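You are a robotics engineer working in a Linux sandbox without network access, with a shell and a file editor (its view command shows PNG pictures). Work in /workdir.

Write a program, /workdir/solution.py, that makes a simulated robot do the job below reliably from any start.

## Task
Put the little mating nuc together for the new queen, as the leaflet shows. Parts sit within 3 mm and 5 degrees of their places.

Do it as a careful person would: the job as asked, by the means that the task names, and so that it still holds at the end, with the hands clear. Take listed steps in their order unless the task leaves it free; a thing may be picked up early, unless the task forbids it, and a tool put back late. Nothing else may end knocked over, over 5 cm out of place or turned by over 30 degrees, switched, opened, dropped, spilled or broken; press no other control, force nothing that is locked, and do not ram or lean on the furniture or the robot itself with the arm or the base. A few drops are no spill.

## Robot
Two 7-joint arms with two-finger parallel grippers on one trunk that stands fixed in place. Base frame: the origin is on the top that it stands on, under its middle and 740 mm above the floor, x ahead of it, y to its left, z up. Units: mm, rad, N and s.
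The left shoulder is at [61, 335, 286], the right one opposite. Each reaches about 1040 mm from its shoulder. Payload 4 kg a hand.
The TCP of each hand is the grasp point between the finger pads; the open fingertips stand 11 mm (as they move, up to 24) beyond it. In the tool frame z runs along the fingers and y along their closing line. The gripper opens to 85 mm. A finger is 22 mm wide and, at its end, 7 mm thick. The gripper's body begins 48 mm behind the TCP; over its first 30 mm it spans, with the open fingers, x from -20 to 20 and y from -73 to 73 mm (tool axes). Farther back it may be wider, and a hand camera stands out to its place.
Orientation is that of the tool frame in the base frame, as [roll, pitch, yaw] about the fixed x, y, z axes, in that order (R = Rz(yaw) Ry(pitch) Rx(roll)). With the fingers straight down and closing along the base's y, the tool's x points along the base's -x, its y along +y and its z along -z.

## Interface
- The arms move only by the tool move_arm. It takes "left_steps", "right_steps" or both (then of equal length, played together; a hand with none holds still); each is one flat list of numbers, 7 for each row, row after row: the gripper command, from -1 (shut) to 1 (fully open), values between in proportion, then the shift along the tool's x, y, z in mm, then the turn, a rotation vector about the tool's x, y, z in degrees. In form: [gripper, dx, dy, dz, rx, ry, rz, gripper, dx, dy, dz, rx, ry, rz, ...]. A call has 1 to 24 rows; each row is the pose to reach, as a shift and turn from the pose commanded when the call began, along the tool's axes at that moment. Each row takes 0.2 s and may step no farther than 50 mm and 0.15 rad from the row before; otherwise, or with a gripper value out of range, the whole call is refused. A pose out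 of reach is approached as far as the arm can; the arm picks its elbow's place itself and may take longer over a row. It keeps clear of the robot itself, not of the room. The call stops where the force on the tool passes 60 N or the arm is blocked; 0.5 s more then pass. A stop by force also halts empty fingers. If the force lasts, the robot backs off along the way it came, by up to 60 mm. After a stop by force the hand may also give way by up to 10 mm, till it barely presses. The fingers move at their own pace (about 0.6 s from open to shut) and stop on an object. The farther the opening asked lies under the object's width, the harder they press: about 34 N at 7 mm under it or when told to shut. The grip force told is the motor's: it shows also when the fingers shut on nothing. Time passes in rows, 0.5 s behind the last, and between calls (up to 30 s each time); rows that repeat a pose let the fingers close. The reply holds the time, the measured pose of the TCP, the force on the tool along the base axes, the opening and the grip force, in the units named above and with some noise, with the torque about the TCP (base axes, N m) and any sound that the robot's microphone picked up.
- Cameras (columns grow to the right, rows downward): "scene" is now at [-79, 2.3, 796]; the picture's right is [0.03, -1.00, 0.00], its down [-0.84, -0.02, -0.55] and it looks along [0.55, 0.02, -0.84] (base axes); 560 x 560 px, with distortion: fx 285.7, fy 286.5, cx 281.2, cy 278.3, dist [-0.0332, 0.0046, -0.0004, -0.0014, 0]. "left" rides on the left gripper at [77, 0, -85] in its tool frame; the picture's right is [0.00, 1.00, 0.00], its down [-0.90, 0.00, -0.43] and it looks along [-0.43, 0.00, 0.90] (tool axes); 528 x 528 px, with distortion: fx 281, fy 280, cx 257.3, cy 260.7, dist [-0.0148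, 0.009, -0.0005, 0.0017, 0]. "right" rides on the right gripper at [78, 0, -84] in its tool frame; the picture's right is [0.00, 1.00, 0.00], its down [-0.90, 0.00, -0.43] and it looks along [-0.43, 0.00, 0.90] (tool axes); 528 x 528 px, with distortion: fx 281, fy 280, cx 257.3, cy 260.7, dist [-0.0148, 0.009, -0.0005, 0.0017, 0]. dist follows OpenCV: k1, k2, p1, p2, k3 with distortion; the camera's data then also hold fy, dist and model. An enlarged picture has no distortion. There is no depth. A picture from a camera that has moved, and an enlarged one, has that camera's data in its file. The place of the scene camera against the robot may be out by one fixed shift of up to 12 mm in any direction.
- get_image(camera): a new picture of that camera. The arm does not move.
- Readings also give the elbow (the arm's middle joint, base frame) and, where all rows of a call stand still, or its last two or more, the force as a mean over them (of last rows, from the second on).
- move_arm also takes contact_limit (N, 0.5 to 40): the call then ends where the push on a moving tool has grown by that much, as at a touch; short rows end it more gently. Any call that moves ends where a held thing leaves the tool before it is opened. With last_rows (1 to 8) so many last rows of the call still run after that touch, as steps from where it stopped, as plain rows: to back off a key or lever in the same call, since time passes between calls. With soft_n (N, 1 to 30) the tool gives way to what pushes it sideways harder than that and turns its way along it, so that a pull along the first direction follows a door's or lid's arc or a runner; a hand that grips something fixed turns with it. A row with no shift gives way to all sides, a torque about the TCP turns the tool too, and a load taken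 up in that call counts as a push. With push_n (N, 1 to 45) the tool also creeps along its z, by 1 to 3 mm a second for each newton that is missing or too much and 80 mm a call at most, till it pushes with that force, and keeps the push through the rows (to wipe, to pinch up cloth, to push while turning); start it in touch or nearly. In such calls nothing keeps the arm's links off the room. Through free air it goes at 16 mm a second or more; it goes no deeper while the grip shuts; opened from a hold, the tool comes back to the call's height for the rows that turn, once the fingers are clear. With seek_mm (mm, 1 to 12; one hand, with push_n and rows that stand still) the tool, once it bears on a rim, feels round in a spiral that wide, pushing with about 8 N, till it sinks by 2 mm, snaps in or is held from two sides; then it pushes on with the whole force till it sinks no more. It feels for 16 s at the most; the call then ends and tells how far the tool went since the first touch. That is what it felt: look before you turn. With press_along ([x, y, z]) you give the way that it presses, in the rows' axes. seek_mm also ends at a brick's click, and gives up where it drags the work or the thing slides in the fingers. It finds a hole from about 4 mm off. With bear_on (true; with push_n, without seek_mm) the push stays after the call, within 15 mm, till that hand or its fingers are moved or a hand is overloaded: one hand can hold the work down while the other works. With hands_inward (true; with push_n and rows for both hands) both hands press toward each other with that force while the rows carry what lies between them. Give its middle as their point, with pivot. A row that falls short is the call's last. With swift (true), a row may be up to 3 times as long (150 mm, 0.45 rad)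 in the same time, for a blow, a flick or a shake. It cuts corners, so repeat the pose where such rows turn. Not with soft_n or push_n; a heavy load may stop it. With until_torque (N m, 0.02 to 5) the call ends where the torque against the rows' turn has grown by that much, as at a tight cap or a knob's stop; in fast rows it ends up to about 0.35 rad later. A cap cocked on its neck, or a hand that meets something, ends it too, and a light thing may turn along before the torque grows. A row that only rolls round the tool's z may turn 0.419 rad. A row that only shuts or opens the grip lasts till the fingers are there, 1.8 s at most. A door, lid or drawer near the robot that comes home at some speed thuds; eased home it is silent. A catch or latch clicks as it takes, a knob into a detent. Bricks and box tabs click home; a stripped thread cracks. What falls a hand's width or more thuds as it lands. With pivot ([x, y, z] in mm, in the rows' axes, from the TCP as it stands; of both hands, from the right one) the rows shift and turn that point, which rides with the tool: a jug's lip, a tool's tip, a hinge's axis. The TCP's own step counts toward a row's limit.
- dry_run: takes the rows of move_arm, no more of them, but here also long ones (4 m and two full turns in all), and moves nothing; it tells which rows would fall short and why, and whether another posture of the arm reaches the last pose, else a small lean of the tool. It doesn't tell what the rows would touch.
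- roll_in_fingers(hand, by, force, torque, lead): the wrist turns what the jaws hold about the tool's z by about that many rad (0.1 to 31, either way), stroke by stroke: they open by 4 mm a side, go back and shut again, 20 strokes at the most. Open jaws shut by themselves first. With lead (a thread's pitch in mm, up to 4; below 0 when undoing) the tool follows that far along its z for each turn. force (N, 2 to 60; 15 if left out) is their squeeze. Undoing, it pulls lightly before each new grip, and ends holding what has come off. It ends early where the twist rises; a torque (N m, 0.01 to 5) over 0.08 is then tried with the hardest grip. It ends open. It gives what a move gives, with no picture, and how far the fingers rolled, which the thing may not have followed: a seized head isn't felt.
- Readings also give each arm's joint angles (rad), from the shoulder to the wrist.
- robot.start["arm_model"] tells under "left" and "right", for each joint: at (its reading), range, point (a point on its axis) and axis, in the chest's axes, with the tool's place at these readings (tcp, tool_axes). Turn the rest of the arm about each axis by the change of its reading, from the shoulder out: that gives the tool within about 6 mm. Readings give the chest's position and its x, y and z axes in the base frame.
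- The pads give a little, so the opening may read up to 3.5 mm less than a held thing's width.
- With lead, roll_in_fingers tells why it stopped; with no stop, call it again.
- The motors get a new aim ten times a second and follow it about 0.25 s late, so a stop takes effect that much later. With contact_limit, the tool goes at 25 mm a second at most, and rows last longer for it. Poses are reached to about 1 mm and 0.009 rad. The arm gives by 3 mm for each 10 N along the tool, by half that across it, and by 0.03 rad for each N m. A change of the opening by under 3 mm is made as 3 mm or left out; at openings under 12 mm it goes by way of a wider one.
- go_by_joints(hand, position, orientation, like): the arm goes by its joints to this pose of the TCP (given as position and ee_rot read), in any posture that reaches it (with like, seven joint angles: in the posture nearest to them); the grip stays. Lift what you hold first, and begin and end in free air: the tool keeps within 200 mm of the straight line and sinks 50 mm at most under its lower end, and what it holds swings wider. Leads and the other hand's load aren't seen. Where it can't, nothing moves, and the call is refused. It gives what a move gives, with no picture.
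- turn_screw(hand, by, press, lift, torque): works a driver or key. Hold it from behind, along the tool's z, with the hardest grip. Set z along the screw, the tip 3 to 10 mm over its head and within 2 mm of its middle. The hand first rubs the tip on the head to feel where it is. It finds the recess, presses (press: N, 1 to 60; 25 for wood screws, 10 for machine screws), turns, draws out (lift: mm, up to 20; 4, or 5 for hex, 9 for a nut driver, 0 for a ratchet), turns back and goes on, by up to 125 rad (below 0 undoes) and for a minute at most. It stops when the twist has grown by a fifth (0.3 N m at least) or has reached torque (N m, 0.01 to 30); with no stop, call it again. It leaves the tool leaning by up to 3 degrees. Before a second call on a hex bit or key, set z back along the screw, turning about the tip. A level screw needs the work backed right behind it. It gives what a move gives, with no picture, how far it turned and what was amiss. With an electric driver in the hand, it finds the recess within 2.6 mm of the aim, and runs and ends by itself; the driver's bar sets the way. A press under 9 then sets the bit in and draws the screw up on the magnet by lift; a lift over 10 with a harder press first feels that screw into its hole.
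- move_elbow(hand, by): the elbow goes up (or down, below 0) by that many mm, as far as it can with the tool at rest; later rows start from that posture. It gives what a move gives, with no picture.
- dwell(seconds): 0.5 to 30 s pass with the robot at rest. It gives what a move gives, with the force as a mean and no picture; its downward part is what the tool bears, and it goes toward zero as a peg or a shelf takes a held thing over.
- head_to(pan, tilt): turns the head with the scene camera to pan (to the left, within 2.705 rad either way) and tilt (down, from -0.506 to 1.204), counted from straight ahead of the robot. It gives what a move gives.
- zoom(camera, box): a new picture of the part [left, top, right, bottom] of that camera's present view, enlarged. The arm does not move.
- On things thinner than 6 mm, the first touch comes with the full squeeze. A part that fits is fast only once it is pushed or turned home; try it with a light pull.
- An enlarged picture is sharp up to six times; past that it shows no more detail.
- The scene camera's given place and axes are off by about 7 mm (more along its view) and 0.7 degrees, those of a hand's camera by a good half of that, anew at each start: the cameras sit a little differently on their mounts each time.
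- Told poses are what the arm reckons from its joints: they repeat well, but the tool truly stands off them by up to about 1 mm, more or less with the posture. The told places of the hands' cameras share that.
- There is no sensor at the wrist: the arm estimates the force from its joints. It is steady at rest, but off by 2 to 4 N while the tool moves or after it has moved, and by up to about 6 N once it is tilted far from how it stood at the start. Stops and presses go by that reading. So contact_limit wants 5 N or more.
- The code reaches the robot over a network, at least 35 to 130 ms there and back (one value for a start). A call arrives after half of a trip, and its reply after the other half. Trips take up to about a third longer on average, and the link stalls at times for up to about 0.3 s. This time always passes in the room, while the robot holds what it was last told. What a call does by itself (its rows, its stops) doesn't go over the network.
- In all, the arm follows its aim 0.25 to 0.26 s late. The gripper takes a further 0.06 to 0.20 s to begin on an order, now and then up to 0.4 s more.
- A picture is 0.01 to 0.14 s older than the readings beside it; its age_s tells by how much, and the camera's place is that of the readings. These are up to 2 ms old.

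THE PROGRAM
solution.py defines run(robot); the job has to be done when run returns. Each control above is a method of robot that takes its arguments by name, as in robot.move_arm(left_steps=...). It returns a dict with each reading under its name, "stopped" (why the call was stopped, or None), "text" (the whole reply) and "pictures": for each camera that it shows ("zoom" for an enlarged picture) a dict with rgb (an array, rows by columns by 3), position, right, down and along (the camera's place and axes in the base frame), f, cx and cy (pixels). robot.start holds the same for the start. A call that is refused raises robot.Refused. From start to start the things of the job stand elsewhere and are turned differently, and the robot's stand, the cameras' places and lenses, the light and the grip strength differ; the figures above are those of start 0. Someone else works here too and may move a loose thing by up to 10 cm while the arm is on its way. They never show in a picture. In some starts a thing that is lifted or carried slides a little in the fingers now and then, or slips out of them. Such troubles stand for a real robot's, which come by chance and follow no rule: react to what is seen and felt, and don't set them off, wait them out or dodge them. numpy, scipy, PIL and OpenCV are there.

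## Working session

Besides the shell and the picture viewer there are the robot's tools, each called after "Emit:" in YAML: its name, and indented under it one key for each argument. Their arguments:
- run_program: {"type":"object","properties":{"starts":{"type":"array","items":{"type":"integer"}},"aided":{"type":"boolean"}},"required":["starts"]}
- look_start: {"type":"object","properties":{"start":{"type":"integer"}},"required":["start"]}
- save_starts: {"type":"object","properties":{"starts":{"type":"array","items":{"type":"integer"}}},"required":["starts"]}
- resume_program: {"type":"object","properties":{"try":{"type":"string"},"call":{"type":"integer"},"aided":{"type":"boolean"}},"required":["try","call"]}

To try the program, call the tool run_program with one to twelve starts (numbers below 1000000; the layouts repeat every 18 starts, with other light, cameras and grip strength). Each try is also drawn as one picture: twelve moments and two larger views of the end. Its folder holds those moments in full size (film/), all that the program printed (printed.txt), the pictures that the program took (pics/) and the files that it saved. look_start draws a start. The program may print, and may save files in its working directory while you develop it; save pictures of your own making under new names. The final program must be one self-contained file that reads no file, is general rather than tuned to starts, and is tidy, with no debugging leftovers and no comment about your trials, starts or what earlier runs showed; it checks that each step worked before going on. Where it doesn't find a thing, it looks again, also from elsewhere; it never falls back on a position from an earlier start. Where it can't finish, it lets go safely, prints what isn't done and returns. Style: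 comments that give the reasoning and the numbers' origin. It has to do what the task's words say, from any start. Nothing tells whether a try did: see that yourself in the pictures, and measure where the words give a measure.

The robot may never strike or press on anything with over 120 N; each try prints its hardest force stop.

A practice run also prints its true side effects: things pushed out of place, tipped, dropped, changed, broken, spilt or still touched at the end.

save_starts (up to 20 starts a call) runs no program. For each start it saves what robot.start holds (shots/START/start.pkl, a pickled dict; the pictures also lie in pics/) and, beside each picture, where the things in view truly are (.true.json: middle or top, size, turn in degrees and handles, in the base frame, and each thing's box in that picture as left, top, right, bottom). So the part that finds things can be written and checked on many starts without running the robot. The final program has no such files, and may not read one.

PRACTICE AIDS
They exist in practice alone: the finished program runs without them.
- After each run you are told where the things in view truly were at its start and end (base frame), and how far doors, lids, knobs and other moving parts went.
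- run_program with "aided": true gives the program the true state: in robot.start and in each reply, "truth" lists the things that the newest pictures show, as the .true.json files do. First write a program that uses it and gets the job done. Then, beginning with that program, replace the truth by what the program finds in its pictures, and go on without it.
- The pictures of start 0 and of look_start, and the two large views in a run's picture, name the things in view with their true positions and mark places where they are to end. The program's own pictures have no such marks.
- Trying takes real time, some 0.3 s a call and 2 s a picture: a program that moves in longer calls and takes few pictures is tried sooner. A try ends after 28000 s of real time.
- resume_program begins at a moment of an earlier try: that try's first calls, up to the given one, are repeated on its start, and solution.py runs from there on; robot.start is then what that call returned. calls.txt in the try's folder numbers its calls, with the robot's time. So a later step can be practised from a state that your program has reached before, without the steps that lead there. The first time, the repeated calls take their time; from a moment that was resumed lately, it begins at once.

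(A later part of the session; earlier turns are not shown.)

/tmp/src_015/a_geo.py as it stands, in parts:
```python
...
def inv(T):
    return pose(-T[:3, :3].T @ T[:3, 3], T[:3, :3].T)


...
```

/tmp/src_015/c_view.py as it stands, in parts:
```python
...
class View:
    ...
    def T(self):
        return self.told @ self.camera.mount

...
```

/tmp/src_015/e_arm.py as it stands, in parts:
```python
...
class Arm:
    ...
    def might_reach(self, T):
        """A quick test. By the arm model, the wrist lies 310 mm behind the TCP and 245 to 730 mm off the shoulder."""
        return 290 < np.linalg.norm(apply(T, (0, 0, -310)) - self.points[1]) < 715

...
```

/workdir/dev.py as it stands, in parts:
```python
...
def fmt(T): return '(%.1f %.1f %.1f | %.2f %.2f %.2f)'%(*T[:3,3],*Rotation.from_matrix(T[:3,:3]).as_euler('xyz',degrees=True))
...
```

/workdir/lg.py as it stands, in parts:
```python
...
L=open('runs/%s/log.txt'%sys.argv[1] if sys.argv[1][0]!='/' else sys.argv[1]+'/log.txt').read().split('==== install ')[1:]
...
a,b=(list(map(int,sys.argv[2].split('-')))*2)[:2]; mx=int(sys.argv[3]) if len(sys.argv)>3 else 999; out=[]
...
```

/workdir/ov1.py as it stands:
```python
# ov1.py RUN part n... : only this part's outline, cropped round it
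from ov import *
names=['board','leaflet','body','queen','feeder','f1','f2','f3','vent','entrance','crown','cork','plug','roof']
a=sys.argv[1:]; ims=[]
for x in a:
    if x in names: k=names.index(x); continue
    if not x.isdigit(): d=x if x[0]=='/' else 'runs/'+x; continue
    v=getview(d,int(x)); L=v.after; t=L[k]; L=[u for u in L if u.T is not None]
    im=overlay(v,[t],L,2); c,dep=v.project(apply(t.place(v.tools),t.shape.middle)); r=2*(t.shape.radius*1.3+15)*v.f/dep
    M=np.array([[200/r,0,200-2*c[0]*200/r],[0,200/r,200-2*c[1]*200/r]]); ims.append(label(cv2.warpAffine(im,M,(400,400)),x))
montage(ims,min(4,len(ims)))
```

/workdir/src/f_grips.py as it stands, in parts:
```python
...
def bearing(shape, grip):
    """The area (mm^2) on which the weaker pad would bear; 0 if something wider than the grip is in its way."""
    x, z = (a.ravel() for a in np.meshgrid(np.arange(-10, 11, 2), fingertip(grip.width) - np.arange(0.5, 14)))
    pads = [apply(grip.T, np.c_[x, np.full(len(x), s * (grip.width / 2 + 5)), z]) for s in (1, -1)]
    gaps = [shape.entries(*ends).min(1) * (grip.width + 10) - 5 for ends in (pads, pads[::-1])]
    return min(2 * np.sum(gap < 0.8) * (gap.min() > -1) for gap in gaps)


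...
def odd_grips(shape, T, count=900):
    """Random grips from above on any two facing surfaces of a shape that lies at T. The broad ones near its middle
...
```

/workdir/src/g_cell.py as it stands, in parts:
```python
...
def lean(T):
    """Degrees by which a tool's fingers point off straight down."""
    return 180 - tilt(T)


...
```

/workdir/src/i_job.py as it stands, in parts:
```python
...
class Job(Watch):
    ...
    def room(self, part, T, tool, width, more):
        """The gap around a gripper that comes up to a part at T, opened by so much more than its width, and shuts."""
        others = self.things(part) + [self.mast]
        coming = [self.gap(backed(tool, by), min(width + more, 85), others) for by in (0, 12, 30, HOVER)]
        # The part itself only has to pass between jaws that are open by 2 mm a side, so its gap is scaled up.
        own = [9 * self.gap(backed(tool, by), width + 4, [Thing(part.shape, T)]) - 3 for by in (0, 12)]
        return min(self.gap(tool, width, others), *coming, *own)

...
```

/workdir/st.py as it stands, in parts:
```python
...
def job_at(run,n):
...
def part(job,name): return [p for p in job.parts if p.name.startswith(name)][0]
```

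View /workdir/m.png

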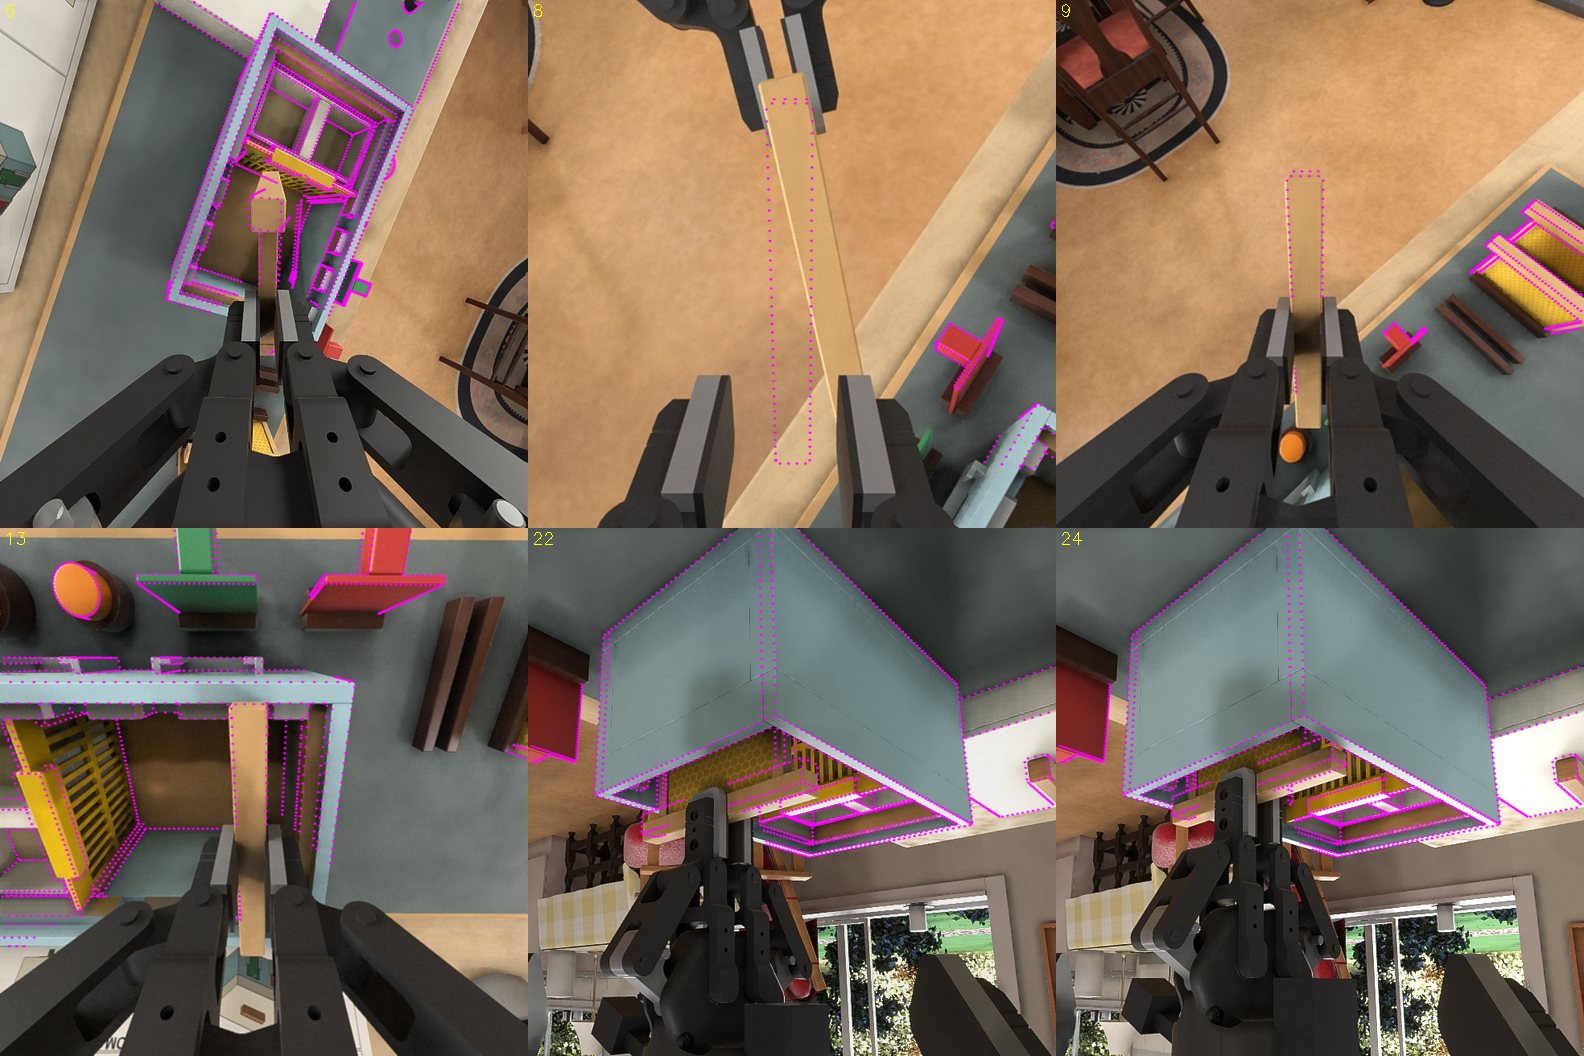

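```bash
cd /workdir && export OMP_NUM_THREADS=1 OPENBLAS_NUM_THREADS=1; python ov1.py queen 019_start66 13 14 22 23 019_start71 13 14 22 23 019_start72 13 14 22 23 019_start75 13 14 22 23
```

```text
(no output)
```

View /workdir/m.png

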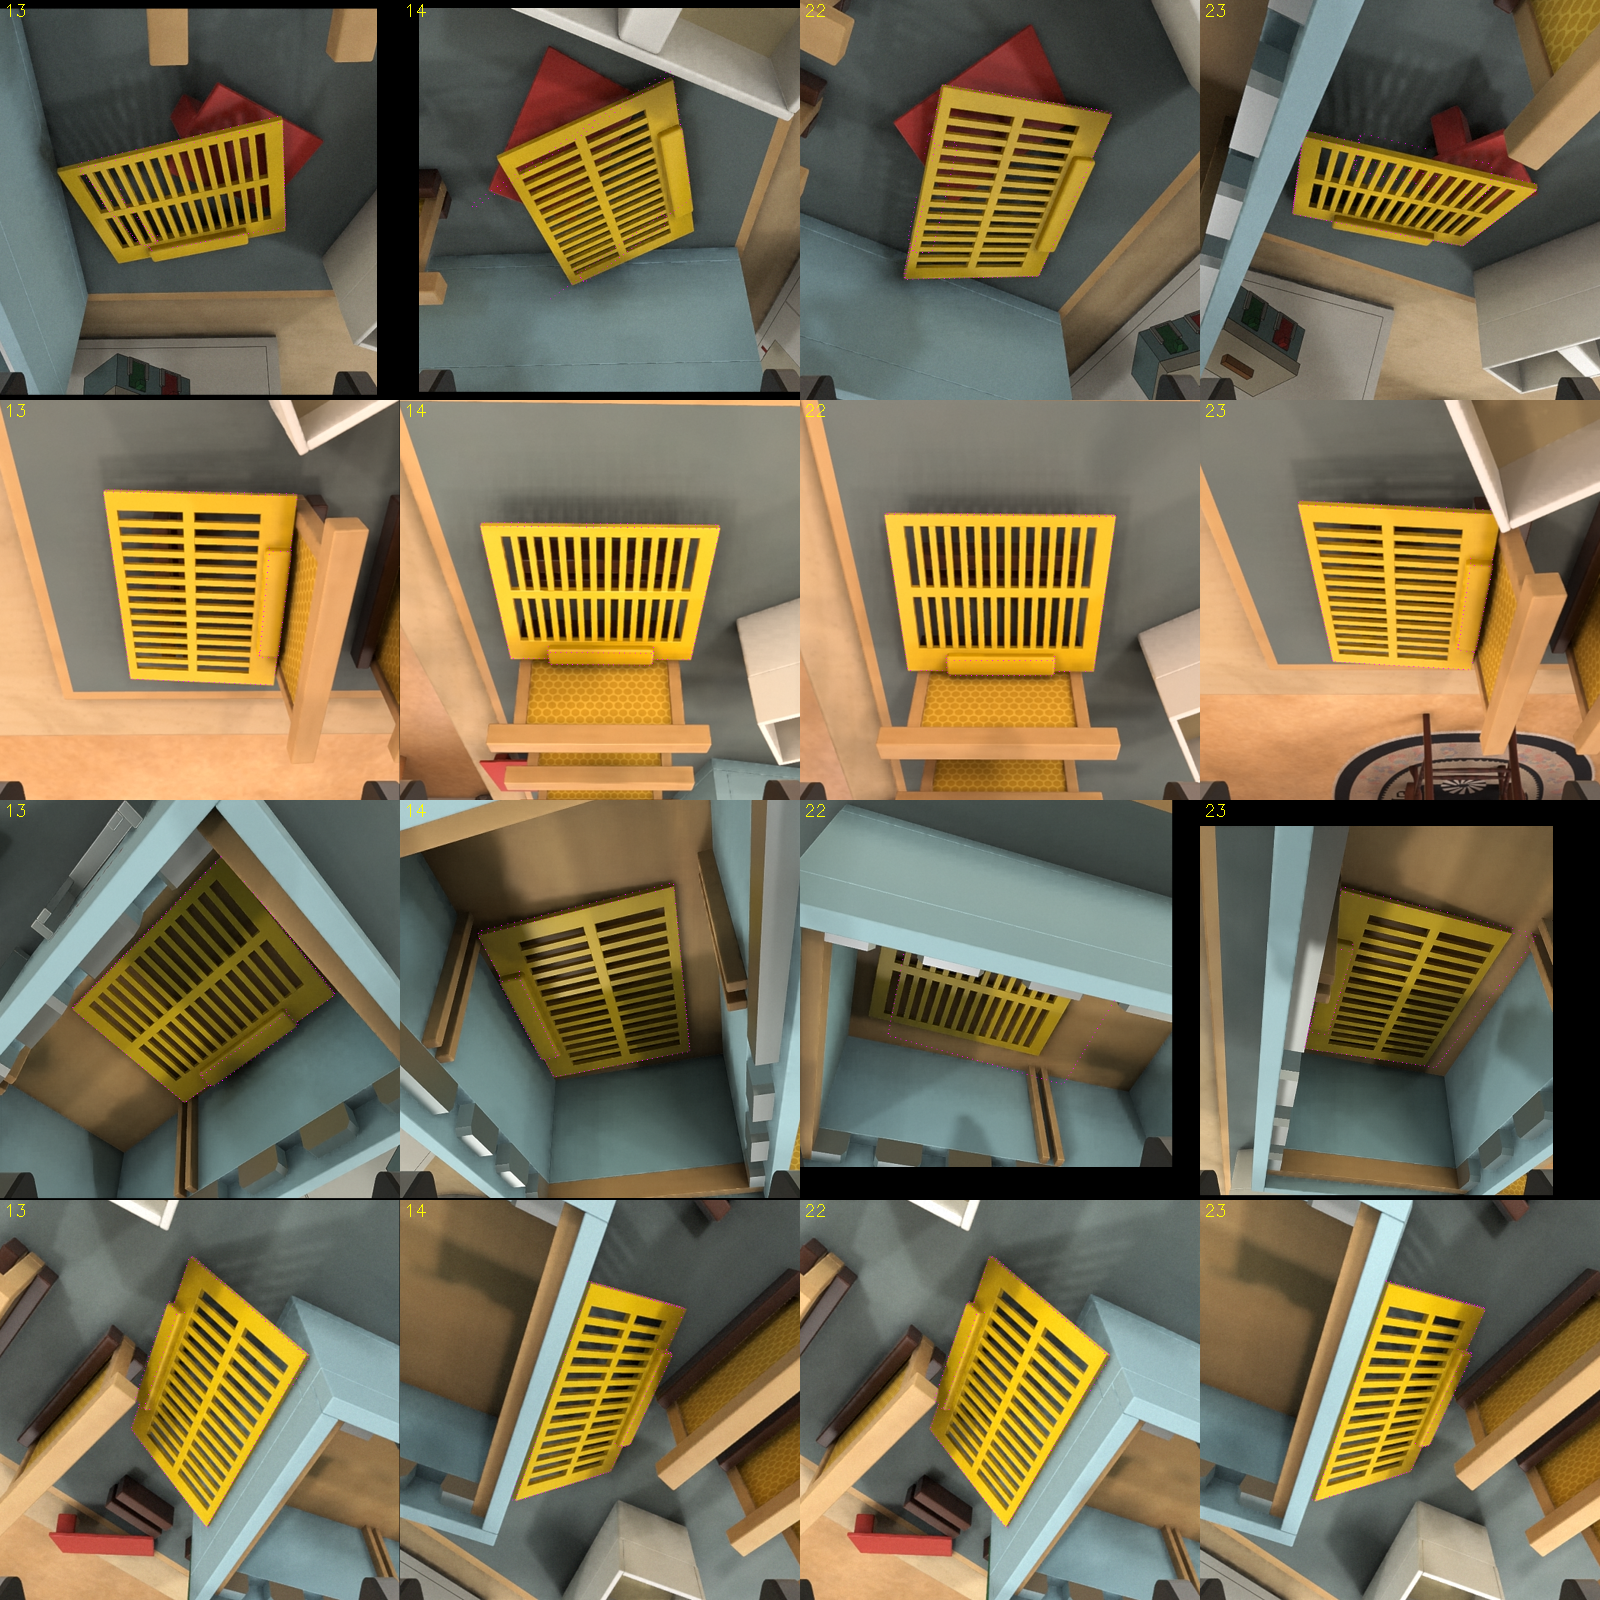

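```bash
cd /workdir && export OMP_NUM_THREADS=1 OPENBLAS_NUM_THREADS=1; python lg.py 019_start71 2-4 60 | cut -c1-220 | tail -n +6; for s in 72 75; do grep -c make_room runs/019_start$s/log.txt; done; cat > q16.py <<'EOF'
from st import *
job,v=job_at(sys.argv[1],int(sys.argv[2])); p=part(job,sys.argv[3]); print('inbody',fmt(inv(job.body.T)@p.T)); L=[]
for g in p.grips+odd_grips(p.shape,p.T,2000):
    tool=p.T@g.T
    if lean(tool)<85: L.append((job.room(p,p.T,tool,g.width,8),g))
for lo,hi in ((0,52),(52,65),(65,85)):
  for r,g in sorted([x for x in L if lo<=lean(p.T@x[1].T)<hi],key=lambda x:-x[0])[:4]:
    tool=p.T@g.T; print(g.width,fmt(g.T),'lean %.0f room %.1f bear %d'%(lean(tool),r,bearing(p.shape,g)),[a.might_reach(tool) for a in job.arms.values()])
EOF
python q16.py 019_start75 14 queen
```

```text
 best queen excluder inspect 0.53 0.52 0.42 0.42 (539.5 -379.9 25.7|-1.3 -85.7 -88.7)
== no plan 0.1s
== no plan 6.3s
== plan comb frame right w 12 28 cost 0.0 (0.0 0.0 94.5|180.0 0.0 -90.0) lean 0 0.2s
#65 t170 r travel<reach_for<make_room n=23 err [-0. -1.4 0.2] 0.24 F [-2.4 -0.8 3.1] o28.4  v24r 0.67 d7.0 (541.4 -288.1 10.7|-1.3 1.3 90.0) inbody (248.4 209.6 2.1|-1.3 1.4 -166.5)
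#67 t171 r close_on<make_room n=2 err [-0.4 0.7 -0.8] 0.11 F [-2.5 -0.5 3.8] o28.4 
#68 t173 r feel_to<make_room n=5 err [0.4 0.1 0.3] 0.11 F [-1.3 -0.8 3.8] o28.4 
#69 t174 r jaws<make_room n=1 err [-0.2 0. 0.1] 0.11 F [-1.4 -0.8 3.7] o12.1 
#70 t175 r feel_to<make_room n=3 err [ 0.1 -0.3 0.4] 0.11 F [-0.8 0.4 0.9] o12.1 
#71 t176 r travel<make_room n=1 err [ 0.1 -0.1 -12. ] 0.11 F [-0.4 -1.7 1.7] o0.0 STOP exc
!!!! Trouble('the comb frame has left the fingers')

queen excluder v25r v26r
 best queen excluder inspect 0.52 0.39 0.37 0.32 0.08 (539.5 -380.5 25.8|1.3 -85.8 -91.2)
 best queen excluder inspect 0.52 0.51 0.39 0.37 (539.5 -380.5 25.8|1.2 -85.8 -91.1)
 best queen excluder inspect 0.52 0.51 0.39 0.37 (539.5 -380.5 25.8|1.2 -85.8 -91.1)
== plan queen excluder right w 10 26 cost 6.0 (26.8 -20.0 80.0|-90.0 0.0 90.0) lean 4 0.4s
#76 t186 r travel<reach_for n=12 err [-0.2 -0.4 -0. ] 0.22 F [-0.7 -1.9 0.9] o26.4  v27r 0.57 d0.3 (539.4 -380.4 25.6|1.1 -85.7 -91.1) inbody (338.6 229.1 17.2|1.0 -85.8 12.5)
#78 t187 r close_on n=2 err [2. 3.4 7.3] 0.44 F [-2.1 3.8 12.6] o31.9 
#79 t188 r feel_to n=5 err [ 1.8 2.3 25.3] 0.76 F [ 0. -0.6 1.9] o34.1 STOP 2
#80 t189 r close_on n=2 err [ 0.3 -0.8 0.8] 0.29 F [-0.8 -1.3 3.2] o33.7 
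!!!! Trouble('the right hand got no proper grip on the queen excluder')

queen excluder v28r v29r
 best queen excluder inspect 0.29 0.10 0.08 0.03 0.01 (539.5 -381.6 25.4|0.6 -85.2 -90.5)
 best queen excluder inspect 0.29 0.29 0.24 0.24 (539.5 -381.6 25.4|-0.5 85.3 89.6)
 best queen excluder inspect 0.29 0.29 0.24 0.24 (539.5 -381.6 25.4|0.5 -85.3 -90.4)
== plan queen excluder right w 10 26 cost 6.0 (26.8 20.0 80.0|90.0 0.0 -90.0) lean 5 0.3s
#85 t199 r travel<reach_for n=13 err [-0.4 0. 0.4] 0.63 F [-0.7 0. 1.8] o25.5  v30r 0.56 d0.5 (539.8 -381.6 25.5|0.2 -85.1 -90.1) inbody (339.7 229.8 17.1|-0.0 -85.2 13.5)
#87 t200 r close_on n=2 err [1.6 3.4 7.1] 0.43 F [-1.4 5.2 14.3] o31.2 
#88 t202 r feel_to n=5 err [ 1.9 0.7 20.8] 0.90 F [-0.8 -1.2 1.6] o36.1 STOP 3
#89 t202 r close_on n=2 err [-0.2 -0.5 1. ] 0.28 F [-1.1 0. 2.4] o36.1 
!!!! Trouble('the right hand got no proper grip on the queen excluder')

0
0
inbody (-108.6 12.5 71.8 | 179.70 -37.35 -179.10)
3.0 (-1.0 62.4 21.0 | -2.53 33.71 -90.00) lean 51 room -3.3 bear 154 [np.True_, np.False_]
3.0 (-2.7 -44.9 -16.1 | -7.90 -2.20 -90.00) lean 45 room -3.4 bear 160 [np.True_, np.True_]
3.0 (-0.4 50.4 11.4 | -1.12 37.32 -90.00) lean 52 room -3.4 bear 308 [np.True_, np.False_]
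3.0 (-0.6 43.6 14.7 | -1.36 -1.24 -90.00) lean 39 room -3.5 bear 280 [np.True_, np.True_]
3.0 (0.8 -57.8 -5.2 | 2.74 -58.83 -90.00) lean 64 room -3.5 bear 214 [np.True_, np.False_]
3.0 (-1.1 47.3 -4.1 | -2.56 37.60 -90.00) lean 53 room -3.8 bear 300 [np.True_, np.False_]
3.0 (-1.0 56.7 -1.7 | -2.70 36.69 -90.00) lean 52 room -4.3 bear 266 [np.True_, np.False_]
3.0 (0.4 -50.8 3.3 | -1.17 46.35 90.00) lean 56 room -4.3 bear 308 [np.True_, np.True_]
3.0 (0.7 -48.3 2.9 | 1.55 -60.56 -90.00) lean 66 room -7.3 bear 304 [np.True_, np.False_]
3.0 (-0.8 -57.8 -5.2 | 2.74 58.83 90.00) lean 68 room -8.3 bear 214 [np.True_, np.False_]
3.0 (-0.7 -48.3 2.9 | 1.55 60.56 90.00) lean 68 room -10.9 bear 304 [np.True_, np.False_]
3.0 (0.9 -48.8 10.3 | 2.11 -63.84 -90.00) lean 68 room -14.9 bear 308 [np.True_, np.False_]
```

```bash
cd /workdir && export OMP_NUM_THREADS=1 OPENBLAS_NUM_THREADS=1; grep -n "class Thing" -A28 src/c_view.py; grep -n "\.last\b" src/*.py
```

```text
3:class Thing:
4-    """A shape and its pose: in the base frame, or in that of its holder, which is a hand's name or another thing."""
5-
6-    def __init__(self, shape, T=None, holder=None, slack=0):
7-        self.shape, self.T, self.holder = shape, T, holder
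8-        self.slack = slack  # extra room to keep from it, where its pose is known only roughly
9-
10-    @property
11-    def held(self):
12-        return isinstance(self.holder, str)
13-
14-    def frame(self, tools=None):
15-        return tools[self.holder] if self.held else np.eye(4) if self.holder is None else self.holder.T
16-
17-    def place(self, tools=None):
18-        return self.frame(tools) @ self.T
19-
20-
21-class Camera:
22-    """What is learnt about a camera: how it sits on its mount against what is told, and how it shows the mat."""
23-
24-    def __init__(self, name):
25-        self.name, self.mount, self.cast = name, np.eye(4), np.array([-0.08, -0.04, 0], np.float32)
26-
27-
28-def sample(image, pixels):
29-    pixels = pixels.astype(np.float32)
30-    return cv2.remap(image, pixels[..., 0], pixels[..., 1], cv2.INTER_LINEAR, borderMode=cv2.BORDER_CONSTANT)
31-
src/f_grips.py:119:        self.last = None  # where it was lost from sight
src/g_cell.py:138:                part.last, arm.asked = apply(arm.T @ part.T, part.shape.middle), part.grip.width + RELEASE
src/h_watch.py:147:            part.last = None
src/h_watch.py:151:            part.last = middle_of(part)
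src/h_watch.py:155:        for near, spots in ((part.last, [part.last] * 2), (None, places)):
```

```bash
cd /workdir && wc -l src/*.py && cat build.py && ls
```

```text
    19 src/00_head.py
   253 src/a_geo.py
   131 src/b_parts.py
   289 src/c_view.py
   196 src/d_find.py
    99 src/e_arm.py
   145 src/f_grips.py
   263 src/g_cell.py
   236 src/h_watch.py
   597 src/i_job.py
  2228 total
import glob,sys
s=''.join(open(f).read() for f in sorted(glob.glob('/workdir/src/*.py')))
if 'final' not in sys.argv: s+='\n\n'+open('/workdir/dbg.py').read()+''.join(open(f).read() for f in sys.argv[1:])
open('/workdir/solution.py','w').write(s); print(len(s.splitlines()),'lines')
body.pkl
build.py
c1.py
c2.py
c3.py
c4.py
c5.py
cal1.pkl
cal13.pkl
cal2.pkl
cal4.pkl
cal7.pkl
col.pkl
data.py
dbg.py
dev.py
dimfit.py
drop.py
drop2.py
e1.py
e2.py
ed.py
lg.py
lib0.py
lib1.py
m.png
m1.png
mkres.py
mont.py
mos.py
nd.py
nd2.py
ov.py
ov1.py
p1.py
p10.py
p2.py
p3.py
p4.py
p5.py
p6.py
p7.py
p8.py
p9.py
pics
q1.py
q10.py
q11.py
q12.py
q13.py
q14.py
q15.py
q16.py
q2.py
q3.py
q4.py
q5.py
q6.py
q7.py
q8.py
q9.py
rect.py
res.py
ri.py
rp.py
rs.py
runs
shots
sim.py
solution.py
src
st.py
start0
t1.py
t10.py
t11.py
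t12.py
t2.py
t20.py
t21.py
t22.py
t23.py
t24.py
t25.py
t26.py
t3.py
t4.py
t5.py
t6.py
t7.py
t8.py
t9.py
tab.py
x1.py
```

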